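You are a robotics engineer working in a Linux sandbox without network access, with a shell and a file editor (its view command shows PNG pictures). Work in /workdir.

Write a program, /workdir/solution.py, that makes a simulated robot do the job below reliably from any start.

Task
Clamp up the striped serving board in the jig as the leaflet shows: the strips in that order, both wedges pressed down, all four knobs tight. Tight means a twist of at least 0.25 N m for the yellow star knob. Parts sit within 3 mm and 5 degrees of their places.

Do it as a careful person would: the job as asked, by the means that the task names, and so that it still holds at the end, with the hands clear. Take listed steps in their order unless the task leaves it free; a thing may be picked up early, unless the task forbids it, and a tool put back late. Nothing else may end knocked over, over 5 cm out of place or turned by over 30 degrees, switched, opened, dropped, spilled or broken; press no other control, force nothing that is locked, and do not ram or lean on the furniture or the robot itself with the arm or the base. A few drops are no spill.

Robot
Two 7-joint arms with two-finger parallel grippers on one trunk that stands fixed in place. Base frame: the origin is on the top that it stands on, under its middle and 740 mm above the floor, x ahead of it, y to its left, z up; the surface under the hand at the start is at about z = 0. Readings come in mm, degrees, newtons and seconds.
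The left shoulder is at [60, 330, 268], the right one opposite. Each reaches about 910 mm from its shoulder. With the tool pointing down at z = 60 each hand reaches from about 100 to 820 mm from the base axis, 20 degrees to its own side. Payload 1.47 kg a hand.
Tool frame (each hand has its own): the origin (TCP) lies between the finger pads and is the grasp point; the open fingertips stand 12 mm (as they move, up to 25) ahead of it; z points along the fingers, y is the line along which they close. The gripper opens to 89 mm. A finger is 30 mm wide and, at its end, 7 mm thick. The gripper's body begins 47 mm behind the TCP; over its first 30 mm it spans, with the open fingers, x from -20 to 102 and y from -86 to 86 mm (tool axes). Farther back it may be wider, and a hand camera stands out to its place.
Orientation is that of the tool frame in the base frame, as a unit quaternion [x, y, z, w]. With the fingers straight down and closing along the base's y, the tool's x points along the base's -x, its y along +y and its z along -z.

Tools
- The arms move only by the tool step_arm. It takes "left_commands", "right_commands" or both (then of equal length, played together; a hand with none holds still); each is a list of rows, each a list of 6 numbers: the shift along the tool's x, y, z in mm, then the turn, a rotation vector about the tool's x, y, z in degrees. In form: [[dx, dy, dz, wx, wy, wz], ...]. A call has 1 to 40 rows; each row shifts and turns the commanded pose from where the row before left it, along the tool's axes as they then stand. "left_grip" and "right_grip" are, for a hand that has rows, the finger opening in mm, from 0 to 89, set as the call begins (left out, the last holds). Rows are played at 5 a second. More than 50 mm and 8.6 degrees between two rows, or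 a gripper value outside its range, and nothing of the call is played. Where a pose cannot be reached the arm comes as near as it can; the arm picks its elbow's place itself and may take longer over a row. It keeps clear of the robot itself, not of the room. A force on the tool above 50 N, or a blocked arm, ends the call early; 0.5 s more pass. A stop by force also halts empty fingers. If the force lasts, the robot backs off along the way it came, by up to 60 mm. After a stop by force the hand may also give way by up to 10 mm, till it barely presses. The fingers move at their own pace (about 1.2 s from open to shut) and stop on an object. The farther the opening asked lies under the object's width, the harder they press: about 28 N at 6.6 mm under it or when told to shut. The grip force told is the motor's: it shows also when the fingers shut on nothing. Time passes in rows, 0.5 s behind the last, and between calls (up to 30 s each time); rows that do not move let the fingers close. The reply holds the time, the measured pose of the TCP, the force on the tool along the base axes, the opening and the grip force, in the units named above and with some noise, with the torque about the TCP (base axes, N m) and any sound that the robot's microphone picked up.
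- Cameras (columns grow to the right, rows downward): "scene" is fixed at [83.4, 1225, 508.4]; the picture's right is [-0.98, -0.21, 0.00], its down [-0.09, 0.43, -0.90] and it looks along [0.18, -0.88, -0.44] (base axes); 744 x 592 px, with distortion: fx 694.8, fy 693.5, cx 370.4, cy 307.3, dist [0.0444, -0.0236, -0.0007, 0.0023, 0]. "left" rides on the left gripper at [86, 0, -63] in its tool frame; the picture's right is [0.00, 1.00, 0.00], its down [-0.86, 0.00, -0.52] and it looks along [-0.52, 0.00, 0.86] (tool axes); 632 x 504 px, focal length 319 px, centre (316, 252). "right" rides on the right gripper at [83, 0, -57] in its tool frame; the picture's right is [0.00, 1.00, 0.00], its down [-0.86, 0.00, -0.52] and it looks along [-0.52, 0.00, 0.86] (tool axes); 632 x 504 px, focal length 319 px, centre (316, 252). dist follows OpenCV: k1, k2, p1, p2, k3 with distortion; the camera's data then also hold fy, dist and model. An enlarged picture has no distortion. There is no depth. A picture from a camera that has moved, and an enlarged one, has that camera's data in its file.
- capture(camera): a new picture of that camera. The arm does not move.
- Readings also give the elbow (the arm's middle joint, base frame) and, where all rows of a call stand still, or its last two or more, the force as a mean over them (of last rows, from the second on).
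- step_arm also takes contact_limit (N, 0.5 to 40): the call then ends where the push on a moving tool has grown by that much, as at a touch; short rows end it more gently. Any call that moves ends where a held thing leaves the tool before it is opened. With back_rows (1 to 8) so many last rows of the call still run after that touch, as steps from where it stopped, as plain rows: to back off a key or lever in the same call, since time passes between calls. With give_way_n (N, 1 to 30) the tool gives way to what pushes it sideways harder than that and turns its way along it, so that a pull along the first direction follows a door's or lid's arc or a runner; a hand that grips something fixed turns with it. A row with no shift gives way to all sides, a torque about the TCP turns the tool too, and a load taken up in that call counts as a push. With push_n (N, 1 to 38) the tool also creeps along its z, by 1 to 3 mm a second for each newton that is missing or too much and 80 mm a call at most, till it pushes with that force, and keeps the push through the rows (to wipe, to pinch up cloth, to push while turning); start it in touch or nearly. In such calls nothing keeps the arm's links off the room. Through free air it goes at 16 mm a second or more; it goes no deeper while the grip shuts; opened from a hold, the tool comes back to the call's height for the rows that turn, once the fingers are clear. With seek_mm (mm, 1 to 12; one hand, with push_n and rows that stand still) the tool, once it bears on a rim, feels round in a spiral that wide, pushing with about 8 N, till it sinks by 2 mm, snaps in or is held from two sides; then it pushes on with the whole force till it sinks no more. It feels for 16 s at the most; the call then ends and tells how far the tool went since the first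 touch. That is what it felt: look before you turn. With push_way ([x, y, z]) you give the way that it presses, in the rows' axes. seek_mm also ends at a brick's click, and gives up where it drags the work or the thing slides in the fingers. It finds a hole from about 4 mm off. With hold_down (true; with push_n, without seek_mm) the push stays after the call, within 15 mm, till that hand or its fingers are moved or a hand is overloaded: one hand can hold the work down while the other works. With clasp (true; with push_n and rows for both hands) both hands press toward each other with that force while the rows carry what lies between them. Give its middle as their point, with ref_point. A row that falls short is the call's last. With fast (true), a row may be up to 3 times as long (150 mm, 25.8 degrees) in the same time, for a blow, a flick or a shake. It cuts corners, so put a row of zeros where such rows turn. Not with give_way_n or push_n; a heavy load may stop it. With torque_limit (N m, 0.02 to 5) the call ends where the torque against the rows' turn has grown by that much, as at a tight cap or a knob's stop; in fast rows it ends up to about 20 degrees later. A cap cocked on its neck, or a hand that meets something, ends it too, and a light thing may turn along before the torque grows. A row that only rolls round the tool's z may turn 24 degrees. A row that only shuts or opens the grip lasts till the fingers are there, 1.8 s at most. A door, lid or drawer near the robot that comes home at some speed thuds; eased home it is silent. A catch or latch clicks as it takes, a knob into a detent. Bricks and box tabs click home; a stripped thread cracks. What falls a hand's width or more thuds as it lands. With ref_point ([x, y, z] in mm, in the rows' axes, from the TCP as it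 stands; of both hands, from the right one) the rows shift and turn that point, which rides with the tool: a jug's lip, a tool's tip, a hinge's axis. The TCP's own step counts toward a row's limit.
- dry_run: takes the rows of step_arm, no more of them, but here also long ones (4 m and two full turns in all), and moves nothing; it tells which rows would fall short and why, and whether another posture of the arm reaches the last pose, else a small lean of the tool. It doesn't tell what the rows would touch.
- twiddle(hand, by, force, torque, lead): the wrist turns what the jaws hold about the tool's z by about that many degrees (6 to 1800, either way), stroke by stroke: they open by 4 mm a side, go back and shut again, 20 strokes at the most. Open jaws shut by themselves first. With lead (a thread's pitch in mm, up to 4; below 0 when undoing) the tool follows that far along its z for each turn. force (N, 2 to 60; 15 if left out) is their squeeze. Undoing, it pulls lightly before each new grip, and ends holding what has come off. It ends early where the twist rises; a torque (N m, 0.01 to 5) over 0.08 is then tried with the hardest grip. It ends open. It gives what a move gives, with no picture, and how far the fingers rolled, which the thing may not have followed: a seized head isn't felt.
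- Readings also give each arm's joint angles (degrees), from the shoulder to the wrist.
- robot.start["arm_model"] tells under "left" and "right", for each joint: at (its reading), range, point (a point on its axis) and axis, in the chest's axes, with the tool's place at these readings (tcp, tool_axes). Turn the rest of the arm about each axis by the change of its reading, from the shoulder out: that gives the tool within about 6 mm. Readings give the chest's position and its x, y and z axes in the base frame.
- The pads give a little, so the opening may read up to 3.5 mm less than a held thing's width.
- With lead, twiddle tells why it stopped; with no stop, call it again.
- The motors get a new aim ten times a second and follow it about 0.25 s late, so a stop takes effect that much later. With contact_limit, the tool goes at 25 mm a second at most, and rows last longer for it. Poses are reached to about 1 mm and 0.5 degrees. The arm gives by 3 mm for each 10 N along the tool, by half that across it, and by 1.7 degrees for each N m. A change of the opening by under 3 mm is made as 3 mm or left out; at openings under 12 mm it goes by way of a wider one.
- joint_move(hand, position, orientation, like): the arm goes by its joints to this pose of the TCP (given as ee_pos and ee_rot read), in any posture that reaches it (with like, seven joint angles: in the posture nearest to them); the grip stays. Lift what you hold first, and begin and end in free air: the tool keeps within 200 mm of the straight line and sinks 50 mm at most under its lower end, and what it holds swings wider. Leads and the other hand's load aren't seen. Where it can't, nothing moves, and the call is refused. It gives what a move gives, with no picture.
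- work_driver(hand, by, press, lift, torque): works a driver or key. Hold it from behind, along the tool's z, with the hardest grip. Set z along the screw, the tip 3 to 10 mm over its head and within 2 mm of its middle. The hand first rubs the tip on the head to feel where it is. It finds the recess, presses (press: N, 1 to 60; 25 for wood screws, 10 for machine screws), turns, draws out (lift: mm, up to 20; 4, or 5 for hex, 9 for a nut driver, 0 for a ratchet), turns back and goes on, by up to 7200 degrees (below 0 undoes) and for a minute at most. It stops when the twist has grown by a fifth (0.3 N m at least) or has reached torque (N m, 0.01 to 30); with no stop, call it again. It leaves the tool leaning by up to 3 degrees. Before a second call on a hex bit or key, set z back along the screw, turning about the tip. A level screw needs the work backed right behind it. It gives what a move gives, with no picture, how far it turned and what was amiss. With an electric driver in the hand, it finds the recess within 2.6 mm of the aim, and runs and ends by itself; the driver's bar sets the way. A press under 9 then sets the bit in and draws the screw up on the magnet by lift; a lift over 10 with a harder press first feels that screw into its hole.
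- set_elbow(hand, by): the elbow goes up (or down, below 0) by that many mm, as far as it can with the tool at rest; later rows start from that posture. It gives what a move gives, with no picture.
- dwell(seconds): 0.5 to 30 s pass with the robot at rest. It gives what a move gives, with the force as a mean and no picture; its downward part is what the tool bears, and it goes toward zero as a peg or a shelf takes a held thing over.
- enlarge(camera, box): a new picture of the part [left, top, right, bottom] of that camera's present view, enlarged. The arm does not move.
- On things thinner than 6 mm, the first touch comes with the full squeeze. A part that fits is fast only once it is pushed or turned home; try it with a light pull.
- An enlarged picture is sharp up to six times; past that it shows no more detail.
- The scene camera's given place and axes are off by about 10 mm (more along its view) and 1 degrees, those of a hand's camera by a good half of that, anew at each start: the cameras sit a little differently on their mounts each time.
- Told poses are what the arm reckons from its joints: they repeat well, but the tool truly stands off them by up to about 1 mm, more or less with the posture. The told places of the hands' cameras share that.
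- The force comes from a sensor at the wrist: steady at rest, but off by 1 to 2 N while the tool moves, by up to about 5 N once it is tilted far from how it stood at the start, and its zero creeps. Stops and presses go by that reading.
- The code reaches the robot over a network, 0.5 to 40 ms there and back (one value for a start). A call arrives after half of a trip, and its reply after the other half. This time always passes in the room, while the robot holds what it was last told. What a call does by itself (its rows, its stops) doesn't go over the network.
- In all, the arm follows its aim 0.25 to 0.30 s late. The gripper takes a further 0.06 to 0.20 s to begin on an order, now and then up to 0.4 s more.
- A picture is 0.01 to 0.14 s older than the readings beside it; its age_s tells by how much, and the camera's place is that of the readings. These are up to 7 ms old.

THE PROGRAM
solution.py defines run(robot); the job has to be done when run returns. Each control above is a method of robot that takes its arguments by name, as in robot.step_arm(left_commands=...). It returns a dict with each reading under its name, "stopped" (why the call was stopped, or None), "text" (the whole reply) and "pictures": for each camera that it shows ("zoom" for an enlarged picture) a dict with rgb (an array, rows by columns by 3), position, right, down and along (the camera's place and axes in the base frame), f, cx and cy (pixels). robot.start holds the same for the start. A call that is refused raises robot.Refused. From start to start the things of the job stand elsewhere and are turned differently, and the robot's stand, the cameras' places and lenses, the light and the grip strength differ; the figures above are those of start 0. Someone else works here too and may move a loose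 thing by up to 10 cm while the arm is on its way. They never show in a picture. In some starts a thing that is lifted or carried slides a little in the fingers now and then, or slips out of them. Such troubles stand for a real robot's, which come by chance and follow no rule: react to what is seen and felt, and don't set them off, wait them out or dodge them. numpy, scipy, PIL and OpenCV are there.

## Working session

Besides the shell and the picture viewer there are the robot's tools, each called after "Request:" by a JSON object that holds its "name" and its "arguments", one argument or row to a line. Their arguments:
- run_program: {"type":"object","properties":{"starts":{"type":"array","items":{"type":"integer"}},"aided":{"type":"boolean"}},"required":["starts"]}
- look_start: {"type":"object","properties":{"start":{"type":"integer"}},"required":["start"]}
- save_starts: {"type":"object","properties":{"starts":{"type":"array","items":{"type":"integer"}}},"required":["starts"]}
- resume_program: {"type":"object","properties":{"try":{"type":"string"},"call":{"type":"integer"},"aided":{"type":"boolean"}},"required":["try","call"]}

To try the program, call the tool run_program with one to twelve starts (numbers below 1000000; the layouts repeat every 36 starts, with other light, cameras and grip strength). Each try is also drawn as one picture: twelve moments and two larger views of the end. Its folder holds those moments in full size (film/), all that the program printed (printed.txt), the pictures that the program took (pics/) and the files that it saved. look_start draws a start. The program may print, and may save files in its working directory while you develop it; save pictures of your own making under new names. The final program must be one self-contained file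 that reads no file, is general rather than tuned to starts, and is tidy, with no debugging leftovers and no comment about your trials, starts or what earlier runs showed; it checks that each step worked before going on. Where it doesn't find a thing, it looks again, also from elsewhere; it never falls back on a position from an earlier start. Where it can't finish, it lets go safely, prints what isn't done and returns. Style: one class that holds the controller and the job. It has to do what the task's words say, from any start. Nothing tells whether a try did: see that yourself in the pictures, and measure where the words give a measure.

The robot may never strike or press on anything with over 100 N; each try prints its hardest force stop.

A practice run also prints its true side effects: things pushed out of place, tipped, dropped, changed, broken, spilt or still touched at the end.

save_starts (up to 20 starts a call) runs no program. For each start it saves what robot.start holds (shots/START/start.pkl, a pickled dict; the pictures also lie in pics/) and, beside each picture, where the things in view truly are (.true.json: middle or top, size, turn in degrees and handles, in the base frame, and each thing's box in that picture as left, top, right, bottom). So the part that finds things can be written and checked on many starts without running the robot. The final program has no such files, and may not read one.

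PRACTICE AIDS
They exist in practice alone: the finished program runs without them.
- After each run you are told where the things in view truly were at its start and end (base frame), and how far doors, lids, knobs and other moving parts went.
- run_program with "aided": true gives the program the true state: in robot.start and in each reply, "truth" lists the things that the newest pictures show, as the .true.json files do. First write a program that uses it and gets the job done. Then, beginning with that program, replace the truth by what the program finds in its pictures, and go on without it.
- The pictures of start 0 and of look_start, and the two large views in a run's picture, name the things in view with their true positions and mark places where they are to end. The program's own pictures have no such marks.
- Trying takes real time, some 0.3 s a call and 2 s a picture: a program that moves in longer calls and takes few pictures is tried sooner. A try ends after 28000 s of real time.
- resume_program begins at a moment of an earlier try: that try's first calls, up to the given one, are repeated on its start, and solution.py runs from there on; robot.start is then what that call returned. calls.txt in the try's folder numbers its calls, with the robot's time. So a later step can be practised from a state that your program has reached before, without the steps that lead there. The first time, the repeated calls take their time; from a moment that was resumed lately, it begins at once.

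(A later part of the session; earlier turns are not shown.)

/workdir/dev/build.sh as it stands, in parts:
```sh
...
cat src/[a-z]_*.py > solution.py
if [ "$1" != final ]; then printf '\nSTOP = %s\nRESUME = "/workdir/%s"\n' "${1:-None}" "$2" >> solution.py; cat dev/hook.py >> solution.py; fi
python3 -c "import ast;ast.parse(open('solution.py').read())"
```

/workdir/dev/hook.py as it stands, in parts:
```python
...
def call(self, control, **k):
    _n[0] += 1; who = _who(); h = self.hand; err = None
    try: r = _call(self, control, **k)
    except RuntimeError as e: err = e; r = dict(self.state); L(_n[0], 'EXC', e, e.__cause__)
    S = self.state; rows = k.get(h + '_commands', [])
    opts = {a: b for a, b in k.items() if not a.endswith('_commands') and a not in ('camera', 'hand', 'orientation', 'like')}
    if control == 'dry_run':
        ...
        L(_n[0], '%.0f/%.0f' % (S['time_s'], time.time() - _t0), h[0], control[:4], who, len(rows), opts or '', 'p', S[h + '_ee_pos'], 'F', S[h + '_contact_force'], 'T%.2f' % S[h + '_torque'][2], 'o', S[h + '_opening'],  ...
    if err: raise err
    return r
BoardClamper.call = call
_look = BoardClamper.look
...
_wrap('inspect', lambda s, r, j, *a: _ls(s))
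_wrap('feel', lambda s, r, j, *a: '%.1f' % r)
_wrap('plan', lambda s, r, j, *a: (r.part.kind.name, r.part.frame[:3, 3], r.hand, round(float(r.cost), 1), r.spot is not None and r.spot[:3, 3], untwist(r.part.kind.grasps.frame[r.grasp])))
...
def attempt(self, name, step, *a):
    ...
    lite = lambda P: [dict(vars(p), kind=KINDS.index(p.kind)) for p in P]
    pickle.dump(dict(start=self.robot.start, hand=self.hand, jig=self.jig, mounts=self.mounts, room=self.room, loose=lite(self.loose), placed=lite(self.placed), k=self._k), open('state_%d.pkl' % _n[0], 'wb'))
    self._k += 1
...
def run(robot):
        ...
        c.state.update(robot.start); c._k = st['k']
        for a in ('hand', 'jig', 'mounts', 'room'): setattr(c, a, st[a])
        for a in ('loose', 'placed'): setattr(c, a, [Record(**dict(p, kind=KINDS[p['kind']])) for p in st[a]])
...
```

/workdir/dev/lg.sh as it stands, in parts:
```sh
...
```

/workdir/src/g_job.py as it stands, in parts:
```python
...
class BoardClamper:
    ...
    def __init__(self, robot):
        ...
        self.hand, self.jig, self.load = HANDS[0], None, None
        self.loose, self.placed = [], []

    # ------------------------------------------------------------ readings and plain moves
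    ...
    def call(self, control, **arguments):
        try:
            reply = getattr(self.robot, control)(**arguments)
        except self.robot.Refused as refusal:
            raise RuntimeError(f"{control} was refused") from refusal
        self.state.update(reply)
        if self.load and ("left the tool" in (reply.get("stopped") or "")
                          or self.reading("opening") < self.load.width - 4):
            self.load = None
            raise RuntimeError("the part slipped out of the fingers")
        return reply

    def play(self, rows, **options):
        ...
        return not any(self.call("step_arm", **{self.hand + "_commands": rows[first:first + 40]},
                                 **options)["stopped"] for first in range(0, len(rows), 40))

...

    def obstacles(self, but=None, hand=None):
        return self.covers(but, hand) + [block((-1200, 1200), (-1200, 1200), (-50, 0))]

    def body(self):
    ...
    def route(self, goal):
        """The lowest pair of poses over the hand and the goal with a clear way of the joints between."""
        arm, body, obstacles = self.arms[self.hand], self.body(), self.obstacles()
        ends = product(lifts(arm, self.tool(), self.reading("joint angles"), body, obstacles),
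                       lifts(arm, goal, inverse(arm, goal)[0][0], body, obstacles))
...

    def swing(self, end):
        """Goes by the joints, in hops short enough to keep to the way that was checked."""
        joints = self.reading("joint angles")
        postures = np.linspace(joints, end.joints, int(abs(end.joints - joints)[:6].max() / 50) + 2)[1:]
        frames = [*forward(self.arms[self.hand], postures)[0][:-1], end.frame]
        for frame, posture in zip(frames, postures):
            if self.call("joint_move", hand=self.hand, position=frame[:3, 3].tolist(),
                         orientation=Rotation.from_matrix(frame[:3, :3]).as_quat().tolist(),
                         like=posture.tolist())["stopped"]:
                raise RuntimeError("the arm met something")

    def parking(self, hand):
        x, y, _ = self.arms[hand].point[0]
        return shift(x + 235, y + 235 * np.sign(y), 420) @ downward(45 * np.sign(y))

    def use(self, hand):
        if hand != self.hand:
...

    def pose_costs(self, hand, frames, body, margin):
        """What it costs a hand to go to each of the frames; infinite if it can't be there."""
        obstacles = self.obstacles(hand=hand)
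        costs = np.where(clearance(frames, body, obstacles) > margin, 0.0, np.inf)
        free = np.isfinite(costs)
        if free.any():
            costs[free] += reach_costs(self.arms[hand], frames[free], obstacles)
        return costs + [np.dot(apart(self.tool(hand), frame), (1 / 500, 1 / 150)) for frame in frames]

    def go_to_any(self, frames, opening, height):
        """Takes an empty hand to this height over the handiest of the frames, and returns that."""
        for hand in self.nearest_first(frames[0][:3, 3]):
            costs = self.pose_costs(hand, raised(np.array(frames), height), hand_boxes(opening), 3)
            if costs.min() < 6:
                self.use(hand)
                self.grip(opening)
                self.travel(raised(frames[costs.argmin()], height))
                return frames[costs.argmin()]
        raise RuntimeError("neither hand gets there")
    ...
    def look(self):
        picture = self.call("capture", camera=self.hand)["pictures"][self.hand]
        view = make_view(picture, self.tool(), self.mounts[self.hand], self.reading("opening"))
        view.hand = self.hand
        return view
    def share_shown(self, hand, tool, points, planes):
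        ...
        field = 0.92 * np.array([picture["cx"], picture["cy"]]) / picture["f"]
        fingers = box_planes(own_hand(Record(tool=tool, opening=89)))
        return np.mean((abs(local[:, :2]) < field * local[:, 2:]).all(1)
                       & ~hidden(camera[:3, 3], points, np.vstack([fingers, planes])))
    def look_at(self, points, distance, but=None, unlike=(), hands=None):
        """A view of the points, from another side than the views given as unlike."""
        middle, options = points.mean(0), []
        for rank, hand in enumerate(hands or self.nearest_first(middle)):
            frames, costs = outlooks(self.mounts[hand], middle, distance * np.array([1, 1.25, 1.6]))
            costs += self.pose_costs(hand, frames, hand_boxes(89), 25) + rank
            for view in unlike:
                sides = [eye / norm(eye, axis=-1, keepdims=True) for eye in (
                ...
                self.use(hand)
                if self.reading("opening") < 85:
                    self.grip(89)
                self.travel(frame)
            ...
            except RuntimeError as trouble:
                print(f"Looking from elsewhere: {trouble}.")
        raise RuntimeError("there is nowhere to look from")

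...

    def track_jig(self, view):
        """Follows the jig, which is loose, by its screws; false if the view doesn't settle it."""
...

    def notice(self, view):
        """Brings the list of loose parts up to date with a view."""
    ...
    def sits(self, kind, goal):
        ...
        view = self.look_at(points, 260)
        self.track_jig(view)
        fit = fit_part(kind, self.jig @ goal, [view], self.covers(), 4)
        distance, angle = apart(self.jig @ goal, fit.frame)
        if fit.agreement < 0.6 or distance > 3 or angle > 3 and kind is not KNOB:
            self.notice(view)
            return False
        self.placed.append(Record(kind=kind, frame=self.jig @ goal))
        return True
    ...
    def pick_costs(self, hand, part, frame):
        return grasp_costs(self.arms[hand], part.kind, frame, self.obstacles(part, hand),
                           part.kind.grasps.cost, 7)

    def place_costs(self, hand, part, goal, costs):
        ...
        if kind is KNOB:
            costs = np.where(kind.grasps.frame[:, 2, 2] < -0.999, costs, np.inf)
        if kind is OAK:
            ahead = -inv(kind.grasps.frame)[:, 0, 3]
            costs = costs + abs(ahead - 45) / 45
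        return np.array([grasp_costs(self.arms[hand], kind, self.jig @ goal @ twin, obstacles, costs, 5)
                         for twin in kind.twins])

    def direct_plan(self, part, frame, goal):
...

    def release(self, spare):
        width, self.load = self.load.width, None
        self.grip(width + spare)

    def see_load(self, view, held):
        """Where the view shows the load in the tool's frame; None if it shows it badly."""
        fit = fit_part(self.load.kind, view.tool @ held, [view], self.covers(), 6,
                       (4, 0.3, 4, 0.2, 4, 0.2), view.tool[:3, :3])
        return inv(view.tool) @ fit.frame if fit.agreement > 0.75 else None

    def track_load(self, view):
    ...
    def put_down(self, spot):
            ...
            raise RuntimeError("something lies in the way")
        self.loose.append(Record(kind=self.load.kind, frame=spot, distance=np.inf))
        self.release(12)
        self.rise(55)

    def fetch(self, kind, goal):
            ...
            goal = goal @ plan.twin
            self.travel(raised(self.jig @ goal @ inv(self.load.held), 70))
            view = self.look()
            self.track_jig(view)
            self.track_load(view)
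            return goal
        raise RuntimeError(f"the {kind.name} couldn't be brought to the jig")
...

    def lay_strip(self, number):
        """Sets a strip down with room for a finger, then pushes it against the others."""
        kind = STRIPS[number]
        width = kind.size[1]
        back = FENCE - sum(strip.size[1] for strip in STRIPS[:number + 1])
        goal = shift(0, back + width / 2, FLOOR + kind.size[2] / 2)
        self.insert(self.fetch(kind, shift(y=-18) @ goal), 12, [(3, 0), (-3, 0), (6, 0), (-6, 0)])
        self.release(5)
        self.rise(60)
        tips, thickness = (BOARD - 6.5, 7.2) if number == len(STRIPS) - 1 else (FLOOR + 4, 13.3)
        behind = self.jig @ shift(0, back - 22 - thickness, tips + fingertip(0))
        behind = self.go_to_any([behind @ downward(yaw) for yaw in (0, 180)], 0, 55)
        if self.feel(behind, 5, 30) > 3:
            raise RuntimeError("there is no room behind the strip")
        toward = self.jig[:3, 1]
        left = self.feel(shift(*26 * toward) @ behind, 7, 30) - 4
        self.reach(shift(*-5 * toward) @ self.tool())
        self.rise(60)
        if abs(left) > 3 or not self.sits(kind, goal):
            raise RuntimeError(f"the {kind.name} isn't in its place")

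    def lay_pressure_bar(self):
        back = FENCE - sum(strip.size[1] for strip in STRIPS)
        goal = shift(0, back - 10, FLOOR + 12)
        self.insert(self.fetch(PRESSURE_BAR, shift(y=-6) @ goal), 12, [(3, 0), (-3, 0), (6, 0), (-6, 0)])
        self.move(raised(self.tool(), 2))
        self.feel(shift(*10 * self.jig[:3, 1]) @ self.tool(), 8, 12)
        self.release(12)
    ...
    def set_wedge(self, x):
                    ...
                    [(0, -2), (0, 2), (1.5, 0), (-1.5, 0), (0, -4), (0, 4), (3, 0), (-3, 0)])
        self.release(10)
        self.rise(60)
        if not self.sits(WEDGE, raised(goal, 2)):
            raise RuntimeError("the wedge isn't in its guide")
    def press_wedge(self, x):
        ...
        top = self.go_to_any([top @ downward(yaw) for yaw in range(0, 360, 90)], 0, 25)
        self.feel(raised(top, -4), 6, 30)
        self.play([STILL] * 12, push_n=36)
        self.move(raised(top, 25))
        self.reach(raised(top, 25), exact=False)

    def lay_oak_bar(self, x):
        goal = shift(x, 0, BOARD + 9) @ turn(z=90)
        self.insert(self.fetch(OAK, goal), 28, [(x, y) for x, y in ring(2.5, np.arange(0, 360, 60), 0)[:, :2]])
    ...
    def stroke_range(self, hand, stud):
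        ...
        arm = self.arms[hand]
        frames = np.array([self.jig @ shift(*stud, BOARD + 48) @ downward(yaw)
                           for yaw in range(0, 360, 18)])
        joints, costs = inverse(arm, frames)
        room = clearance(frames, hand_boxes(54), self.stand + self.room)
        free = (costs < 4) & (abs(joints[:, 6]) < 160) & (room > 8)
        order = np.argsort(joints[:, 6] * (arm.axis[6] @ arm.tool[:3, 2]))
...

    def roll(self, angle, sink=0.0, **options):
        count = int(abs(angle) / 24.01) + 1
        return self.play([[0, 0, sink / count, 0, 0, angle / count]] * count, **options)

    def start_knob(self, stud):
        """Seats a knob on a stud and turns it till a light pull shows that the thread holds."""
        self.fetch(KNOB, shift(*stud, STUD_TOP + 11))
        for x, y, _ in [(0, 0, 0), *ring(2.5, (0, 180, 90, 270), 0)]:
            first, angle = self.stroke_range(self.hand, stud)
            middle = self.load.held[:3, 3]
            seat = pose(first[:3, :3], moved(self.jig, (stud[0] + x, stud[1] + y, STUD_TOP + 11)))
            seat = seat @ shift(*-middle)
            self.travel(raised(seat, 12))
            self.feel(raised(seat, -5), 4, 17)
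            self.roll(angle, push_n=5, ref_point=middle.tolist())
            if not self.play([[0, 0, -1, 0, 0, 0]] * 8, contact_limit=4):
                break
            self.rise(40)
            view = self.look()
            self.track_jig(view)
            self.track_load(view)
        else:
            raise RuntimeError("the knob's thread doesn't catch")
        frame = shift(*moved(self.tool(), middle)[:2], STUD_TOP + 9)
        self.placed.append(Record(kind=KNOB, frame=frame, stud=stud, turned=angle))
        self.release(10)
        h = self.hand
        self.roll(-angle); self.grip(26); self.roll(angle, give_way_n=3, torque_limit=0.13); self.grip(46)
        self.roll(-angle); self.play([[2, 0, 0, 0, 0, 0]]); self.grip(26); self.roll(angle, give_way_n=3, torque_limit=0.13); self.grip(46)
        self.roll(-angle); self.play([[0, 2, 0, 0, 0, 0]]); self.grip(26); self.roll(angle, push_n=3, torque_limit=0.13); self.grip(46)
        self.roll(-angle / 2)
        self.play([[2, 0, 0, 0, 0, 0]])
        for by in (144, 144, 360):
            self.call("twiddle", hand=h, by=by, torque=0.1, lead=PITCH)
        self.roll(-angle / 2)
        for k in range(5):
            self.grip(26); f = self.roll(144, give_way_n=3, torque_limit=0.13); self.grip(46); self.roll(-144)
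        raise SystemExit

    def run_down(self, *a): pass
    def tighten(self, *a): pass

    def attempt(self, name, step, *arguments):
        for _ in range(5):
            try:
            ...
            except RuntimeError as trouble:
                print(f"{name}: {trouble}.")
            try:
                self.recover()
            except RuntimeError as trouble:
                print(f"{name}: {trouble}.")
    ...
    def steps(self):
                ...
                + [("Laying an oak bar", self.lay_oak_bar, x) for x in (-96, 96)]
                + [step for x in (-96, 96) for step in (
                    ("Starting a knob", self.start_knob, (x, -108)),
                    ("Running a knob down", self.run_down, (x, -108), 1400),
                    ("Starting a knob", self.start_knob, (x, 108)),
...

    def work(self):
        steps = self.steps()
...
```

```bash
cd /workdir; W=420 dev/lg.sh 018_start0 1 140 all | grep -v LOOK | sed 's/<start_knob//; s/<fetch//' | awk '{ if ($0 ~ /EXC/) print; else print substr($0,1,235) }'
```

```text
==== Starting a knob ((-96,-108),) call 550
 plan ('knob',array([139.4,118.3,11. ]),'right',0.1,False,array([ 0. ,0. ,18.3,145.6,-105.8,-0. ]))
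551 1040/8 r join swing<travel<use<look_at 0 {'position': [528.4,-289.8,315.3]} p [528.5,-288.7,315.2] F [-0.1,-0.1,-1.6] T-0.01 o 88.8 q [-19 10 31 89 -10 94 -58] 
552 1043/10 r join swing<travel<use<look_at 0 {'position': [294.9,-564.9,420.0]} p [295.8,-564.8,419.8] F [-0.2,-0.1,-1.6] T0.01 o 88.8 q [-43 -24 0 109 0 95 0] 
553 1045/12 l join swing<travel<look_at<inspect 0 {'position': [385.9,280.2,261.7]} p [385.6,280.0,261.6] F [0.4,0.5,0.6] T0.05 o 88.8 q [-62 48 108 113 -41 119 84] 
554 1046/13 l join swing<travel<look_at<inspect 0 {'position': [286.3,168.5,163.6]} p [286.0,167.9,163.6] F [-0.1,0.1,0.5] T-0.03 o 88.8 q [-15 24 74 124 -31 104 106] 
555 1048/14 l join swing<travel<look_at<inspect 0 {'position': [219.4,130.7,162.7]} p [219.3,131.0,162.4] F [0.2,0.4,0.4] T-0.02 o 88.8 q [ 26 -1 45 135 -20 90 126] 
556 1050/15 l join swing<travel<look_at<inspect 0 {'position': [123.7,76.7,194.2]} p [123.7,76.6,194.2] F [0.2,0.5,0.5] T-0.01 o 88.8 q [ 79 -25 5 146 -9 76 147] 
557 1051/16 l reach<travel<look_at<inspect 4 p [123.4,77.5,89.7] F [-0.2,0.2,0.6] T-0.02 o 88.8 q [ 76 -13 8 155 -11 55 152] 
559 1055/19 l join swing<travel<look_at<inspect 0 {'position': [137.4,111.0,100.4]} p [137.3,111.0,100.4] F [-0.2,0.2,0.5] T0.01 o 88.8 q [ 64 -30 1 166 8 52 30] 
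 inspect knob(87,217,11) knob(211,340,11) wedg(210,75,15) knob(214,-39,11) wedg(494,872,15) knob(140,118,11)
 plan ('knob',array([139.8,117.5,11.2]),'right',0.4,False,array([ -0. ,0. ,18.3,145.6,105.8,0. ]))
561 1060/26 l join swing<travel<use<pick 0 {'position': [310.0,171.4,200.9]} p [310.5,172.3,200.9] F [-0.1,0.4,0.7] T0.03 o 88.8 q [ 27 -28 1 147 5 66 19] 
562 1062/27 l join swing<travel<use<pick 0 {'position': [387.9,365.2,310.5]} p [388.3,365.6,310.5] F [0.0,0.0,0.5] T0.02 o 88.8 q [ -8 -27 0 128 2 81 9] 
563 1064/29 l join swing<travel<use<pick 0 {'position': [294.9,565.1,420.0]} p [295.4,564.7,420.0] F [-0.1,0.1,0.2] T0.02 o 88.8 q [-43 -25 -1 109 0 95 0] 
564 1066/30 r grip<pick 1 {'right_grip': 52.5} p [294.5,-565.2,419.8] F [-0.3,0.4,-1.6] T0.00 o 52.8 q [-43 -25 0 109 0 95 0] 
565 1068/31 r join swing<travel<pick 0 {'position': [463.1,-353.1,325.5]} p [463.2,-352.4,325.5] F [-0.4,0.0,-1.4] T0.01 o 52.8 q [ -3 -14 0 116 0 78 43] 
566 1070/33 r join swing<travel<pick 0 {'position': [408.8,-54.0,220.6]} p [409.0,-54.3,220.5] F [-0.4,0.2,-1.6] T0.01 o 52.8 q [ 34 -4 3 123 0 61 86] 
567 1073/34 r join swing<travel<pick 0 {'position': [139.7,117.5,114.4]} p [140.7,117.5,114.4] F [-0.2,0.4,-1.6] T0.01 o 52.8 q [ 77 6 2 129 0 44 129] 
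568 1074/35 r reach<travel<pick 2 p [138.7,117.4,85.0] F [-0.2,0.3,-1.4] T0.00 o 52.8 q [ 77 9 2 130 -1 39 131] 
 fit pick knob 0.93 0.96 [-0.1 -0.4 0. 0. -0. -0.6]
570 1075/37 r reach<pick 2 p [139.8,117.8,69.3] F [-0.4,0.3,-1.5] T0.01 o 52.8 q [ 77 11 2 131 0 36 130] 
571 1077/37 r feel<pick 4 {'contact': 6} p [139.6,118.4,54.6] F [-0.2,0.4,-1.5] T0.01 o 52.8 q [ 77 13 2 131 0 34 131] 
572 1080/39 r feel<pick 14 {'contact': 6} p [139.5,118.5,29.8] F [-0.2,0.1,-1.4] T0.01 o 52.8 q [ 77 17 2 132 -1 30 131] 
 feel 0.3
573 1082/41 r grip<pick 1 {'right_grip': 27.5} p [139.6,118.5,29.9] F [-0.1,0.1,-1.2] T0.01 o 35.5 q [ 77 17 2 132 -1 30 131] 
 fit see_load knob 0.34 0.67 [-0.3 -1.7 -3.7 6.1 -2. 0. ]
575 1083/43 r reach<rise<pick 3 p [140.1,118.2,85.0] F [-0.2,0.3,-1.8] T0.01 o 35.5 q [ 77 9 2 130 -1 39 131] 
576 EXC joint_move was refused it found no way there; nothing moved
576 1083/44 r join swing<travel 0 {'position': [208.5,231.6,135.8]} p [140.1,118.2,85.0] F [-0.2,0.3,-1.8] T0.01 o 35.5 q [ 77 9 2 130 -1 39 131] 
## Starting a knob: joint_move was refused.
577 1085/46 r recover 3 p [139.6,118.2,150.6] F [-0.3,0.2,-1.9] T0.01 o 35.5 q [ 76 2 3 127 0 49 130] 
578 1088/49 r join swing<travel<put_down<recover 0 {'position': [320.1,-39.6,84.7]} p [319.3,-39.1,84.4] F [-0.3,0.3,-2.0] T0.01 o 35.5 q [ 58 0 -10 144 0 36 156] 
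580 1089/52 r reach<put_down<recover 2 p [320.5,-39.4,70.1] F [-0.4,0.3,-1.5] T0.01 o 35.5 q [ 58 1 -10 144 0 34 155] 
581 1091/54 r feel<put_down<recover 7 {'contact': 5} p [320.9,-40.1,44.7] F [-0.3,0.2,-1.7] T0.01 o 35.5 q [ 58 5 -10 145 2 28 154] 
582 1094/57 r feel<put_down<recover 12 {'contact': 5} p [320.1,-39.9,29.8] F [-0.6,0.1,-1.0] T0.01 o 35.5 q [ 58 8 -9 145 2 26 154] SR 12 (right hand): TOUCH
 feel 5.1
583 1095/58 r grip<release<put_down<recover 1 {'right_grip': 47.5} p [320.1,-39.9,29.7] F [-0.3,0.3,-1.5] T0.01 o 47.5 q [ 58 8 -9 145 2 26 154] 
584 1096/59 r reach<rise<put_down<recover 3 p [320.2,-40.5,85.7] F [-0.2,0.3,-1.6] T0.01 o 47.5 q [ 58 -1 -10 144 0 36 156] 
 plan ('knob',array([320. ,-40.1,11. ]),'right',0.1,False,array([ 0. ,0. ,18.3,145.6,-105.8,-0. ]))
585 1102/66 r grip<look_at<inspect 1 {'right_grip': 89.0} p [320.2,-40.4,85.4] F [-0.4,0.3,-1.5] T0.01 o 88.8 q [ 58 -1 -10 144 0 36 156] 
586 1103/67 r join swing<travel<look_at<inspect 0 {'position': [319.7,11.9,66.4]} p [320.0,12.5,66.6] F [-0.5,0.7,-1.7] T0.03 o 88.8 q [ 63 18 -5 120 -10 58 154] 
588 1104/68 r reach<travel<look_at<inspect 2 p [319.9,11.7,96.8] F [-0.5,0.3,-1.5] T0.03 o 88.8 q [ 63 15 -5 119 -10 62 153] 
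589 1111/72 r join swing<travel<look_at<inspect 0 {'position': [336.6,-39.8,114.7]} p [336.3,-39.6,115.3] F [-0.4,0.4,-1.6] T0.00 o 88.8 q [ 45 -6 3 146 -13 33 -120] 
590 1112/73 r reach<travel<look_at<inspect 2 p [336.7,-40.1,84.4] F [-0.5,0.4,-1.4] T0.00 o 88.8 q [ 44 -1 3 147 -15 28 -119] 
 inspect knob(87,217,11) knob(211,340,11) wedg(210,75,15) knob(214,-39,11) wedg(494,872,15) knob(320,-41,11)
 plan ('knob',array([320.2,-40.7,11.3]),'right',0.1,False,array([ 0. ,0. ,18.3,180. ,0. ,0. ]))
592 1117/81 r grip<pick 1 {'right_grip': 52.5} p [336.6,-40.1,84.5] F [-0.6,0.4,-1.5] T0.00 o 52.8 q [ 44 -1 3 147 -15 28 -119] 
593 1122/84 r join swing<travel<pick 0 {'position': [320.1,-40.6,84.6]} p [319.7,-40.6,84.5] F [-0.4,0.4,-1.5] T0.02 o 52.8 q [ 38 0 9 144 0 36 83] 
 fit pick knob 0.93 0.96 [-0.3 -0.3 0. 0. -0. -0.6]
595 1123/85 r reach<pick 2 p [320.2,-41.2,69.7] F [-0.6,0.4,-1.5] T0.01 o 52.8 q [ 38 1 9 145 0 33 85] 
596 1125/87 r feel<pick 5 {'contact': 6} p [319.9,-40.7,54.5] F [-0.6,0.3,-1.4] T0.01 o 52.8 q [ 38 3 9 145 0 30 84] 
597 1128/89 r feel<pick 14 {'contact': 6} p [319.7,-40.6,30.1] F [-0.5,0.4,-1.3] T0.01 o 52.8 q [ 39 8 8 145 -3 26 86] 
 feel 0.5
598 1130/91 r grip<pick 1 {'right_grip': 27.5} p [319.7,-40.7,30.2] F [-0.6,0.4,-1.3] T0.02 o 35.5 q [ 39 8 8 145 -3 26 86] 
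 fit see_load knob 0.38 0.73 [-4.1 -0.1 -5.4 -0. -4. 0. ]
600 1131/93 r reach<rise<pick 3 p [320.1,-40.4,84.8] F [-0.5,0.4,-1.8] T0.01 o 35.5 q [ 38 0 9 144 0 36 84] 
601 1134/97 r join swing<travel 0 {'position': [343.8,151.5,157.6]} p [344.0,152.0,157.9] F [-0.5,0.2,-1.7] T0.02 o 35.5 q [ 53 21 6 101 0 57 -20] 
602 1137/101 r join swing<travel 0 {'position': [278.8,295.8,208.8]} p [278.7,295.4,209.1] F [-0.5,0.4,-2.0] T0.01 o 35.5 q [ 69 42 2 59 -1 78 -126] 
603 1138/103 r reach<travel 2 p [279.2,296.0,177.7] F [-0.7,0.2,-1.9] T0.01 o 35.5 q [ 68 42 3 63 -2 73 -126] 
 track_jig (True,array([0.1,0.3,0. ]))
605 1139/105 r join swing<travel 0 {'position': [279.0,295.7,150.8]} p [278.6,296.0,150.4] F [-0.7,0.3,-1.5] T0.02 o 35.5 q [ 70 43 0 67 0 69 -144] 
606 1140/106 r reach<travel 2 p [279.5,295.3,120.4] F [-0.6,0.4,-1.6] T0.01 o 35.5 q [ 69 44 1 70 0 65 -145] 
607 1142/112 r feel 10 {'contact': 4} p [278.6,296.0,108.2] F [-0.9,0.4,-1.2] T-0.02 o 35.5 q [ 69 45 1 70 -1 63 -144] SR 9 (right hand): TOUCH
 feel 4.3
608 1146/132 r roll 12 {'push_n': 5,'ref_point': [0.0,-1.1e-31,18.8]} p [278.2,296.2,107.0] F [-3.7,-3.3,3.9] T0.05 o 35.5 q [ 94 52 -39 69 32 69 126] 
609 1147/137 r start_knob 8 {'contact': 4} p [278.2,296.2,107.0] F [-1.1,0.6,-1.0] T0.04 o 35.5 q [ 94 52 -39 69 32 69 127] SR 3 (right hand): TOUCH
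610 1148/140 r grip<release 1 {'right_grip': 45.5} p [279.4,296.4,107.1] F [-0.5,0.3,-1.4] T0.01 o 45.5 q [ 94 52 -39 69 32 69 126] 
611 1151/142 r roll 12 p [278.7,296.6,107.4] F [-0.5,0.5,-1.3] T0.01 o 45.5 q [ 62 46 12 70 -9 64 -140] 
612 1152/145 r grip 1 {'right_grip': 26.0} p [278.8,296.4,107.6] F [-0.3,-0.9,-1.1] T0.01 o 35.5 q [ 63 46 12 70 -9 64 -140] 
613 1156/168 r roll 12 {'give_way_n': 3,'torque': 0.13} p [278.2,296.4,106.6] F [-0.3,4.5,-1.4] T0.05 o 35.5 q [ 90 49 -32 70 26 66 129] 
614 1158/172 r grip 1 {'right_grip': 46.0} p [278.2,296.5,106.6] F [-0.5,0.4,-1.2] T0.01 o 45.5 q [ 90 49 -32 70 26 66 130] 
615 1161/174 r roll 12 p [278.7,294.8,107.3] F [-0.5,0.0,-1.6] T0.01 o 45.5 q [ 57 47 21 71 -16 64 -136] 
616 1161/175 r start_knob 1 p [276.4,294.5,107.1] F [-0.5,0.5,-1.4] T0.02 o 45.5 q [ 57 46 21 71 -16 64 -136] 
617 1163/178 r grip 1 {'right_grip': 26.0} p [276.4,294.6,107.3] F [-0.7,0.8,-1.0] T0.02 o 35.5 q [ 57 46 21 71 -16 64 -136] 
618 1168/202 r roll 12 {'give_way_n': 3,'torque': 0.13} p [279.2,293.7,106.2] F [-1.3,-7.3,-0.5] T0.05 o 35.5 q [ 86 48 -25 70 20 66 132] 
619 1169/206 r grip 1 {'right_grip': 46.0} p [279.1,293.8,106.3] F [-0.4,0.4,-1.4] T0.01 o 46.0 q [ 86 48 -25 70 20 66 132] 
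620 1172/207 r roll 12 p [278.8,296.4,107.7] F [0.4,0.6,-1.4] T0.01 o 46.0 q [ 54 48 26 69 -21 66 -135] 
621 1173/208 r start_knob 1 p [277.6,297.7,107.5] F [-0.4,0.5,-1.4] T0.01 o 46.0 q [ 54 48 26 69 -21 66 -134] 
622 1174/212 r grip 1 {'right_grip': 26.0} p [279.1,296.7,107.4] F [0.7,-2.2,-0.6] T0.00 o 35.5 q [ 54 48 25 69 -21 66 -134] 
623 1178/229 r roll 12 {'push_n': 3,'torque': 0.13} p [278.1,296.9,106.4] F [-0.8,-4.3,2.1] T0.05 o 35.5 q [ 84 47 -21 70 17 65 133] 
624 1180/232 r grip 1 {'right_grip': 46.0} p [278.1,296.9,106.4] F [-0.4,0.4,-1.2] T0.01 o 46.0 q [ 84 47 -21 70 17 65 133] 
625 1181/233 r roll 6 p [277.7,297.9,104.4] F [-0.8,0.0,-1.3] T0.01 o 46.0 q [67 46 6 69 -5 64 1] 
626 1182/234 r start_knob 1 p [278.1,300.1,104.4] F [-0.7,0.2,-1.3] T0.01 o 46.0 q [67 46 6 68 -5 64 1] 
627 1191/267 r twid start_knob 0 {'by': 144,'torque': 0.1,'lead': 1.25} p [280.8,292.3,105.1] F [-0.5,0.4,-1.3] T0.01 o 54.0 q [ 78 45 -12 71 10 63 137] fingers rolled: 144.0 | strokes: 2
628 1208/312 r twid start_knob 0 {'by': 144,'torque': 0.1,'lead': 1.25} p [278.5,296.4,105.8] F [-0.4,0.4,-1.3] T0.01 o 54.0 q [ 80 46 -15 71 12 63 160] fingers rolled: 144.0 | strokes: 2
629 1238/391 r twid start_knob 0 {'by': 360,'torque': 0.1,'lead': 1.25} p [278.2,297.3,105.1] F [-0.5,0.3,-1.3] T0.01 o 54.0 q [ 79 46 -13 70 10 64 161] fingers rolled: 360.0 | strokes: 3
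630 1240/392 r roll 6 p [278.4,296.1,104.0] F [-0.9,-0.1,-1.3] T0.00 o 54.0 q [ 62 46 13 71 -10 63 28] 
631 1241/396 r grip 1 {'right_grip': 26.0} p [278.9,296.3,105.1] F [0.2,-1.0,-1.3] T0.00 o 36.0 q [ 62 46 13 70 -10 63 28] 
632 1243/405 r roll 6 {'give_way_n': 3,'torque': 0.13} p [278.4,295.2,104.3] F [0.0,-3.3,-1.2] T0.05 o 36.0 q [ 79 46 -12 70 10 64 162] 
633 1244/407 r grip 1 {'right_grip': 46.0} p [277.9,295.9,105.3] F [-0.5,0.3,-1.1] T0.02 o 46.0 q [ 78 46 -12 71 10 63 162] 
634 1246/408 r roll 6 p [278.4,296.6,105.6] F [-0.6,0.2,-1.0] T0.02 o 46.0 q [ 62 46 13 70 -11 64 28] 
635 1247/411 r grip 1 {'right_grip': 26.0} p [279.1,296.7,105.1] F [0.4,0.3,-1.0] T0.01 o 36.0 q [ 61 46 13 70 -11 64 28] 
636 1249/420 r roll 6 {'give_way_n': 3,'torque': 0.13} p [278.2,294.9,104.5] F [-0.5,-2.4,-1.1] T0.02 o 36.0 q [ 78 46 -12 71 9 63 162] 
637 1250/422 r grip 1 {'right_grip': 46.0} p [278.0,296.2,105.7] F [-0.7,0.4,-1.2] T0.01 o 46.0 q [ 78 46 -12 70 9 64 162] 
638 1252/423 r roll 6 p [277.9,296.6,105.2] F [-0.7,0.4,-1.1] T0.01 o 46.0 q [ 61 46 14 70 -11 64 29] 
639 1254/426 r grip 1 {'right_grip': 26.0} p [278.3,296.3,105.6] F [-0.5,0.6,-1.2] T-0.01 o 36.0 q [ 61 46 14 71 -11 64 29] 
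640 1256/436 r roll 6 {'give_way_n': 3,'torque': 0.13} p [278.3,295.6,104.9] F [-0.8,0.4,-1.0] T0.02 o 36.0 q [ 78 46 -11 71 9 63 162] 
641 1257/438 r grip 1 {'right_grip': 46.0} p [278.3,295.6,104.8] F [-0.7,0.4,-1.1] T0.01 o 46.0 q [ 78 46 -11 71 9 63 162] 
642 1259/440 r roll 6 p [277.5,296.4,104.9] F [-0.8,0.4,-1.4] T0.00 o 46.0 q [ 61 46 14 71 -11 63 29] 
643 1260/443 r grip 1 {'right_grip': 26.0} p [278.7,296.0,105.2] F [-0.6,0.1,-0.9] T0.01 o 36.0 q [ 61 46 14 71 -11 63 29] 
644 1263/455 r roll 6 {'give_way_n': 3,'torque': 0.13} p [278.5,295.5,104.7] F [-1.2,-2.0,-1.3] T0.05 o 36.0 q [ 78 46 -11 71 9 63 162] 
645 1264/457 r grip 1 {'right_grip': 46.0} p [278.7,295.9,105.1] F [-0.6,0.4,-1.1] T0.01 o 46.0 q [ 78 46 -11 70 9 63 162] 
646 1266/458 r roll 6 p [278.7,295.9,105.2] F [-0.7,0.4,-1.2] T0.00 o 46.0 q [ 61 46 14 71 -12 63 29] 
647 1267/462 r grip 1 {'right_grip': 26.0} p [278.8,296.1,105.3] F [-0.7,0.5,-1.2] T0.02 o 36.0 q [ 61 46 14 71 -12 63 29] 
648 1270/472 r roll 6 {'give_way_n': 3,'torque': 0.13} p [277.9,295.5,104.8] F [-0.4,0.8,-1.4] T-0.01 o 36.0 q [ 77 46 -11 71 9 63 162] 
649 1271/475 r grip 1 {'right_grip': 46.0} p [278.4,295.9,105.5] F [-0.6,0.2,-1.4] T0.01 o 46.0 q [ 77 46 -11 70 9 63 162] 
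650 1273/476 r roll 6 p [278.2,295.7,104.5] F [-0.6,0.5,-1.3] T0.01 o 46.0 q [ 61 46 15 71 -12 64 29] 
END 475.7
```

```bash
cd /workdir
python3 - <<'E'
s=open('src/g_job.py').read()
def rep(a,b,n=1):
    global s
    assert s.count(a)>=1,a
    s=s.replace(a,b) if n==0 else s.replace(a,b,n)

# refusals are told apart
rep('''        try:
            reply = getattr(self.robot, control)(**arguments)
        except self.robot.Refused as refusal:
            raise RuntimeError(f"{control} was refused") from refusal
        self.state.update(reply)
''','''        """Runs a control and returns why it stopped, if it did."""
        try:
            reply = getattr(self.robot, control)(**arguments)
        except self.robot.Refused:
            return "refused"
        self.state.update(reply)
''')
rep('''            raise RuntimeError("the part slipped out of the fingers")
        return reply
''','''            raise RuntimeError("the part slipped out of the fingers")
        return reply.get("stopped") or ""
''')
rep('''                                 **options)["stopped"] for first''','''                                 **options) for first''')
rep('''        picture = self.call("capture", camera=self.hand)["pictures"][self.hand]
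''','''        self.call("capture", camera=self.hand)
        picture = self.state["pictures"][self.hand]
''')
a=s.index('    def swing('); b=s.index('    def parking(')
s=s[:a]+'''    def swing(self, end):
        """Goes by the joints in short hops, which keep to the way that was checked."""
        arm, joints = self.arms[self.hand], self.reading("joint angles")
        hops = np.linspace(joints, end.joints, int(abs(end.joints - joints)[:6].max() / 50) + 2)
        for first, last in zip(hops, hops[1:]):
            frames = forward(arm, sweep(first, last))[0]
            goal = end.frame if np.array_equal(last, hops[-1]) else frames[-1]
            stopped = self.call("joint_move", hand=self.hand, position=goal[:3, 3].tolist(),
                                orientation=Rotation.from_matrix(goal[:3, :3]).as_quat().tolist(),
                                like=last.tolist())
            if stopped == "refused":
                self.reach(*frames[4:-1:4], goal, exact=False)
            elif stopped:
                raise RuntimeError("the arm met something")

'''+s[b:]
rep('''    def obstacles(self, but=None, hand=None):
        return self.covers(but, hand) + [block((-1200, 1200), (-1200, 1200), (-50, 0))]
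''','''    def obstacles(self, but=None, hand=None, ground=0):
        """The covers and the table; a higher ground allows for things that lie there unseen."""
        return self.covers(but, hand) + [block((-1200, 1200), (-1200, 1200), (-500, ground))]
''')
rep('''        arm, body, obstacles = self.arms[self.hand], self.body(), self.obstacles()
        ends = product(''','''        arm, body, obstacles = self.arms[self.hand], self.body(), self.obstacles(ground=30)
        ends = product(''')
rep('''    def pose_costs(self, hand, frames, body, margin):
        """What it costs a hand to go to each of the frames; infinite if it can't be there."""
        obstacles = self.obstacles(hand=hand)
''','''    def pose_costs(self, hand, frames, body, margin):
        """What it costs a hand to go to each of the frames; infinite if it can't be there."""
        obstacles = self.obstacles(hand=hand, ground=min(margin, 25))
''')
rep('''            costs[free] += reach_costs(self.arms[hand], frames[free], obstacles)
        return costs + [np.dot(apart(self.tool(hand), frame), (1 / 500, 1 / 150)) for frame in frames]
''','''            costs[free] += reach_costs(self.arms[hand], frames[free], obstacles)
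        return costs + self.blame(hand, frames) + [
            np.dot(apart(self.tool(hand), frame), (1 / 500, 1 / 150)) for frame in frames]

    def blame(self, hand, frames):
        """Costs for those of the frames at or under which this hand has had trouble before."""
        costs = np.zeros(len(frames))
        for failed, aim in self.setbacks:
            alike = (frames[:, :3, :3] * aim[:3, :3]).sum((1, 2)) > 2.9
            costs += 2 * alike * (failed == hand) * (norm((frames - aim)[:, :2, 3], axis=1) < 20)
        return costs
''')
rep('''        self.loose, self.placed = [], []
''','''        self.loose, self.placed, self.setbacks, self.aim = [], [], [], shift()
''')
rep('''        return grasp_costs(self.arms[hand], part.kind, frame, self.obstacles(part, hand),
                           part.kind.grasps.cost, 7)
''','''        costs = part.kind.grasps.cost + self.blame(hand, frame @ part.kind.grasps.frame)
        return grasp_costs(self.arms[hand], part.kind, frame, self.obstacles(part, hand), costs, 7)
''')
rep('''            costs = np.where(kind.grasps.frame[:, 2, 2] < -0.999, costs, np.inf)
''','''            angle = self.stroke_range(hand, goal[:2, 3])[1]
            upright = (kind.grasps.frame[:, 2, 2] < -0.999) & (angle >= 108)
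            costs = np.where(upright, costs + (288 - angle) / 100, np.inf)
''')
rep('''        return np.array([grasp_costs(self.arms[hand], kind, self.jig @ goal @ twin, obstacles, costs, 5)
                         for twin in kind.twins])
''','''        return np.array([grasp_costs(self.arms[hand], kind, frame, obstacles,
                                     costs + self.blame(hand, frame @ kind.grasps.frame), 5)
                         for frame in self.jig @ goal @ np.array(kind.twins)])
''')

# looking with a load in the hand
rep('''            costs += self.pose_costs(hand, frames, hand_boxes(89), 25) + rank
''','''            body = self.body() if self.load else hand_boxes(89)
            costs += self.pose_costs(hand, frames, body, 25) + rank
''')
rep('''        fingers = box_planes(own_hand(Record(tool=tool, opening=89)))
''','''        body = self.body() if self.load else hand_boxes(89)
        fingers = box_planes(carried(tool, body[:7] + body[11:]))
''')
rep('''                if self.reading("opening") < 85:
''','''                if not self.load and self.reading("opening") < 85:
''')
rep('''                print(f"Looking from elsewhere: {trouble}.")
''','''                if loaded and not self.load:
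                    raise
                print(f"Looking from elsewhere: {trouble}.")
''')
rep('''        middle, options = points.mean(0), []
        for rank, hand in enumerate(hands or self.nearest_first(middle)):''','''        middle, options, loaded = points.mean(0), [], bool(self.load)
        for rank, hand in enumerate([self.hand] if loaded else hands or self.nearest_first(middle)):''')
a=s.index('    def track_jig('); b=s.index('    def notice(')
s=s[:a]+'''    def track_jig(self, *views, guess=None):
        """Follows the jig, which is loose, by its screws; false if the views don't settle it."""
        jig, covers = self.jig if guess is None else guess, self.covers()
        covers = covers + carried(self.tool(), self.body()[11:]) if guess is None else []
        for slack in (6,) if guess is None else (14, 5):
            jig, _, agreed = fit_screws(views, jig, None, slack, covers)
        distance, angle = apart(self.jig, jig)
        if agreed < (2 if distance < 3 and angle < 1 else 4):
            return False
        for part in self.placed:
            part.frame = jig @ inv(self.jig) @ part.frame
        self.jig = jig
        return True

    def refind_jig(self):
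        """Looks at the whole jig from farther and farther off till its place is settled."""
        views = []
        for distance in (280, 360, 440):
            views.append(self.look_at(moved(self.jig, SCREWS + (0, 0, 2)), distance, unlike=views))
            if self.track_jig(views[-1]):
                return
            jig = outline_jig(views, self.jig[:2, 3], (340, 340), 4)
            if jig is not None and self.track_jig(
                    *views, guess=jig @ turn(z=180 * (apart(jig, self.jig)[1] > 90))):
                return
        raise RuntimeError("the jig's screws aren't to be seen")

    def hover(self, frame):
        """Takes the hand to a pose in the jig's frame and sees that jig and load are as thought."""
        self.travel(self.jig @ frame)
        view = self.look()
        if not self.track_jig(view):
            self.refind_jig()
            self.travel(self.jig @ frame)
            view = self.look()
        if self.load:
            self.track_load(view)

'''+s[b:]
rep('''            self.travel(raised(self.jig @ goal @ inv(self.load.held), 70))
            view = self.look()
            self.track_jig(view)
            self.track_load(view)
''','''            self.hover(raised(goal @ inv(self.load.held), 70))
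''')
rep('''        self.track_jig(view)
        fit = fit_part(kind, self.jig @ goal, [view], self.covers(), 4)
''','''        if not self.track_jig(view):
            self.refind_jig()
        fit = fit_part(kind, self.jig @ goal, [view], self.covers(), 6)
''')
rep('''        if fit.agreement < 0.6 or distance > 3 or angle > 3 and kind is not KNOB:
            self.notice(view)
            return False
''','''        if fit.agreement < 0.6 or distance > 2.5 or angle > 3:
            if fit.score > 0.6:
                self.loose.append(Record(kind=kind, frame=fit.frame, distance=0))
            return False
''')
rep('''        return inv(view.tool) @ fit.frame if fit.agreement > 0.75 else None
''','''        return inv(view.tool) @ fit.frame if fit.agreement > 0.8 else None
''')

a=s.index('    def lay_strip('); b=s.index('    def lay_pressure_bar(')
s=s[:a]+'''    def lay_strip(self, number):
        """Sets a strip down with room for a finger, then pushes it against the others."""
        kind = STRIPS[number]
        width = kind.size[1]
        back = FENCE - sum(strip.size[1] for strip in STRIPS[:number + 1])
        goal = shift(0, back + width / 2, FLOOR + kind.size[2] / 2)
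        spot = shift(y=-18) @ goal
        strip = next((part for part in self.loose if part.kind is kind and any(
            np.less(apart(self.jig @ goal, part.frame @ twin), (21, 4)).all() for twin in kind.twins)), None)
        if not strip:
            self.insert(self.fetch(kind, spot), 12, [(3, 0), (-3, 0), (6, 0), (-6, 0)])
            strip = self.release(5)
            self.rise(60)
        tips, thickness = (BOARD - 6.5, 7.2) if number == len(STRIPS) - 1 else (FLOOR + 4, 13.3)
        behind = self.jig @ shift(0, back - 22 - thickness, tips + fingertip(0))
        self.forget(strip)
        behind = self.go_to_any([behind @ downward(yaw) for yaw in (0, 180)], 0, 55)
        if self.feel(behind, 5, 30) > 3:
            raise RuntimeError("there is no room behind the strip")
        toward = self.jig[:3, 1]
        self.feel(shift(*26 * toward) @ behind, 7, 30)
        self.reach(shift(*-5 * toward) @ self.tool())
        self.rise(60)
        if not self.sits(kind, goal):
            raise RuntimeError(f"the {kind.name} isn't in its place")

'''+s[b:]
rep('''    def release(self, spare):
        width, self.load = self.load.width, None
        self.grip(width + spare)
''','''    def release(self, spare):
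        """Opens the fingers by this much and lists the load as a loose part."""
        load, self.load = self.load, None
        self.loose.append(Record(kind=load.kind, frame=self.tool() @ load.held, distance=np.inf))
        self.grip(load.width + spare)
        return self.loose[-1]
''')
rep('''        self.loose.append(Record(kind=self.load.kind, frame=spot, distance=np.inf))
        self.release(12)
''','''        self.release(12).frame = spot
''')
rep('''        self.release(12)
        self.rise(60)
''','''        self.forget(self.release(12))
        self.rise(60)
''',0)
rep('''        self.release(10)
        self.rise(60)
''','''        self.forget(self.release(10))
        self.rise(60)
''')
rep('''        self.move(raised(self.tool(), 2))
''','''        self.reach(raised(self.tool(), 2))
''')
rep("self.sits(WEDGE, raised(goal, 2))","self.sits(WEDGE, raised(goal, 1))")
rep('''        self.feel(raised(top, -4), 6, 30)
        self.play([STILL] * 12, push_n=36)
        self.move(raised(top, 25))
        self.reach(raised(top, 25), exact=False)
''','''        self.feel(raised(top, -4), 6, 30)
        self.play([STILL] * 8, push_n=36)
        height = self.tool()[2, 3] - top[2, 3]
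        self.play([[0, 0, -7, 0, 0, 0]] * 5)
        if height > 2:
            raise RuntimeError("the wedge doesn't go down")
''')

a=s.index('    def start_knob('); b=s.index('    def attempt(')
s=s[:a]+'''    def start_knob(self, stud):
        """Seats a knob on a stud and turns it till a light pull shows that the thread holds."""
        self.fetch(KNOB, shift(*stud, STUD_TOP + 11))
        for x, y, _ in [(0, 0, 0), *ring(2.5, (0, 180, 90, 270), 0)]:
            first, angle = self.stroke_range(self.hand, stud)
            middle = self.load.held[:3, 3]
            seat = shift(x, y, STUD_TOP + 11) @ first @ shift(*-middle)
            self.travel(raised(self.jig @ seat, 12))
            self.feel(raised(self.jig @ seat, -5), 4, 17)
            self.roll(angle, push_n=5, ref_point=middle.tolist())
            if not self.play([[0, 0, -1, 0, 0, 0]] * 8, contact_limit=4):
                break
            self.hover(raised(inv(self.jig) @ self.tool(), 60))
        else:
            raise RuntimeError("the knob's thread doesn't catch")
        self.forget(self.release(10))
        self.knobs[stud] = Record(hand=self.hand, turned=angle, offset=np.zeros(3))
        self.placed.append(Record(kind=KNOB, frame=self.jig @ shift(*stud, STUD_TOP + 7)))

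    def round_knob(self, stud, share):
        """Sets the open fingers round a knob, this share into the stroke; returns the stroke's angle."""
        knob = self.knobs[stud]
        first, angle = self.stroke_range(knob.hand, stud)
        middle = max(STUD_TOP + 10 - PITCH * knob.turned / 360, BOARD + 29)
        frame = shift(*knob.offset) @ raised(first, middle + fingertip(35.5)) @ turn(z=share * angle)
        if self.hand == knob.hand and norm((self.tool() - self.jig @ frame)[:3, 3]) < 8:
            rolled = (untwist(inv(self.jig @ first) @ self.tool())[5] + 30) % 360 - 30
            self.roll(share * angle - rolled)
            self.reach(self.jig @ frame)
        else:
            self.use(knob.hand)
            self.grip(46)
            self.hover(raised(frame, 70))
            self.reach(raised(self.jig @ frame, 28))
            if self.feel(self.jig @ frame, 6, 28) > 3:
                raise RuntimeError("the fingers met something")
        return angle

    def run_down(self, stud, limit=None):
        """Turns a knob down its stud, by so many degrees in all or till it meets the bar."""
        knob = self.knobs[stud]
        for _ in range(24):
            if limit and knob.turned >= limit:
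                return
            angle = self.round_knob(stud, 0)
            angle = min(angle, limit - knob.turned) if limit else angle
            self.grip(26)
            if abs(self.reading("opening") - 36) > 2.5:
                raise RuntimeError("the fingers didn't shut on the knob")
            start = inv(self.jig) @ self.tool()
            knob.offset += start[:3, 1] * (start[:2, 1] @ (start[:2, 3] - stud - knob.offset[:2]))
            free = self.roll(angle, push_n=3, torque_limit=0.15)
            knob.turned += angle if free else untwist(inv(self.jig @ start) @ self.tool())[5] % 360
            self.grip(46)
            if not free and knob.turned > 1500:
                return
        raise RuntimeError("the knob doesn't come down")

    def tighten(self, stud):
        for _ in range(6):
            angle = self.round_knob(stud, 0.5)
            if "torque asked" in self.call("twiddle", hand=self.hand, by=min(angle / 2, 108), force=40,
                                           torque=0.4, lead=PITCH):
                return
        raise RuntimeError("the knob doesn't get tight")

'''+s[b:]
rep('''        frames = np.array([self.jig @ shift(*stud, BOARD + 48) @ downward(yaw)
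                           for yaw in range(0, 360, 18)])
        joints, costs = inverse(arm, frames)
        room = clearance(frames, hand_boxes(54), self.stand + self.room)
''','''        frames = np.array([shift(*stud) @ downward(yaw) for yaw in range(0, 360, 18)])
        tools = raised(self.jig @ frames, BOARD + 48)
        joints, costs = inverse(arm, tools)
        room = clearance(tools, hand_boxes(54), self.stand + self.room)
''')
rep('''    def roll(self, angle, sink=0.0, **options):
        count = int(abs(angle) / 24.01) + 1
        return self.play([[0, 0, sink / count, 0, 0, angle / count]] * count, **options)
''','''    def roll(self, angle, **options):
        count = max(int(np.ceil(abs(angle) / 24)), 1)
        return self.play([[0, 0, 0, 0, 0, float(angle / count)]] * count, **options)
''')
rep("self.setbacks, self.aim = [], [], [], shift()\n","self.setbacks, self.aim = [], [], [], shift()\n        self.knobs = {}\n")
rep('''                print(f"{name}: {trouble}.")
            try:
                self.recover()''','''                print(f"{name}: {trouble}.")
                self.setbacks.append((self.hand, self.aim))
            try:
                self.recover()''')
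a=s.index('                + [step for x in (-96, 96)'); b=s.index('    def work(')
s=s[:a]+'''                + [step for x in (-96, 96) for step in (
                    ("Starting a knob", self.start_knob, (x, -108)),
                    ("Running a knob down", self.run_down, (x, -108), 1400),
                    ("Starting a knob", self.start_knob, (x, 108)),
                    ("Running a knob down", self.run_down, (x, 108)),
                    ("Running a knob down", self.run_down, (x, -108)))]
                + [("Pressing a wedge again", self.press_wedge, x) for x in GUIDES]
                + [("Tightening a knob", self.tighten, stud) for stud in STUDS])

'''+s[b:]
open('src/g_job.py','w').write(s)

s=open('dev/hook.py').read()
rep('''    try: r = _call(self, control, **k)
    except RuntimeError as e: err = e; r = dict(self.state); L(_n[0], 'EXC', e, e.__cause__)
''','''    try: out = _call(self, control, **k)
    except RuntimeError as e: err = e; out = None; L(_n[0], 'EXC', e)
    r = self.state
    if out == 'refused': L(_n[0], 'REFUSED', control, who, k.get('position')); return out
''')
rep('''    if err: raise err
    return r
''','''    if err: raise err
    return out
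''')
rep("placed=lite(self.placed), k=self._k)","placed=lite(self.placed), k=self._k, knobs=self.knobs, setbacks=self.setbacks)")
rep("for a in ('hand', 'jig', 'mounts', 'room'): setattr(c, a, st[a])","for a in ('hand', 'jig', 'mounts', 'room', 'knobs', 'setbacks'): setattr(c, a, st.get(a, getattr(c, a)))")
rep("'orientation', 'like')}","'orientation', 'like', 'position', 'ref_point')}")
rep("_wrap('feel',","_wrap('track_load', lambda s, r, j, *a: untwist(s.load.held))\n_wrap('feel',")
open('dev/hook.py','w').write(s)
E
dev/build.sh None
```

```text
(no output)
```

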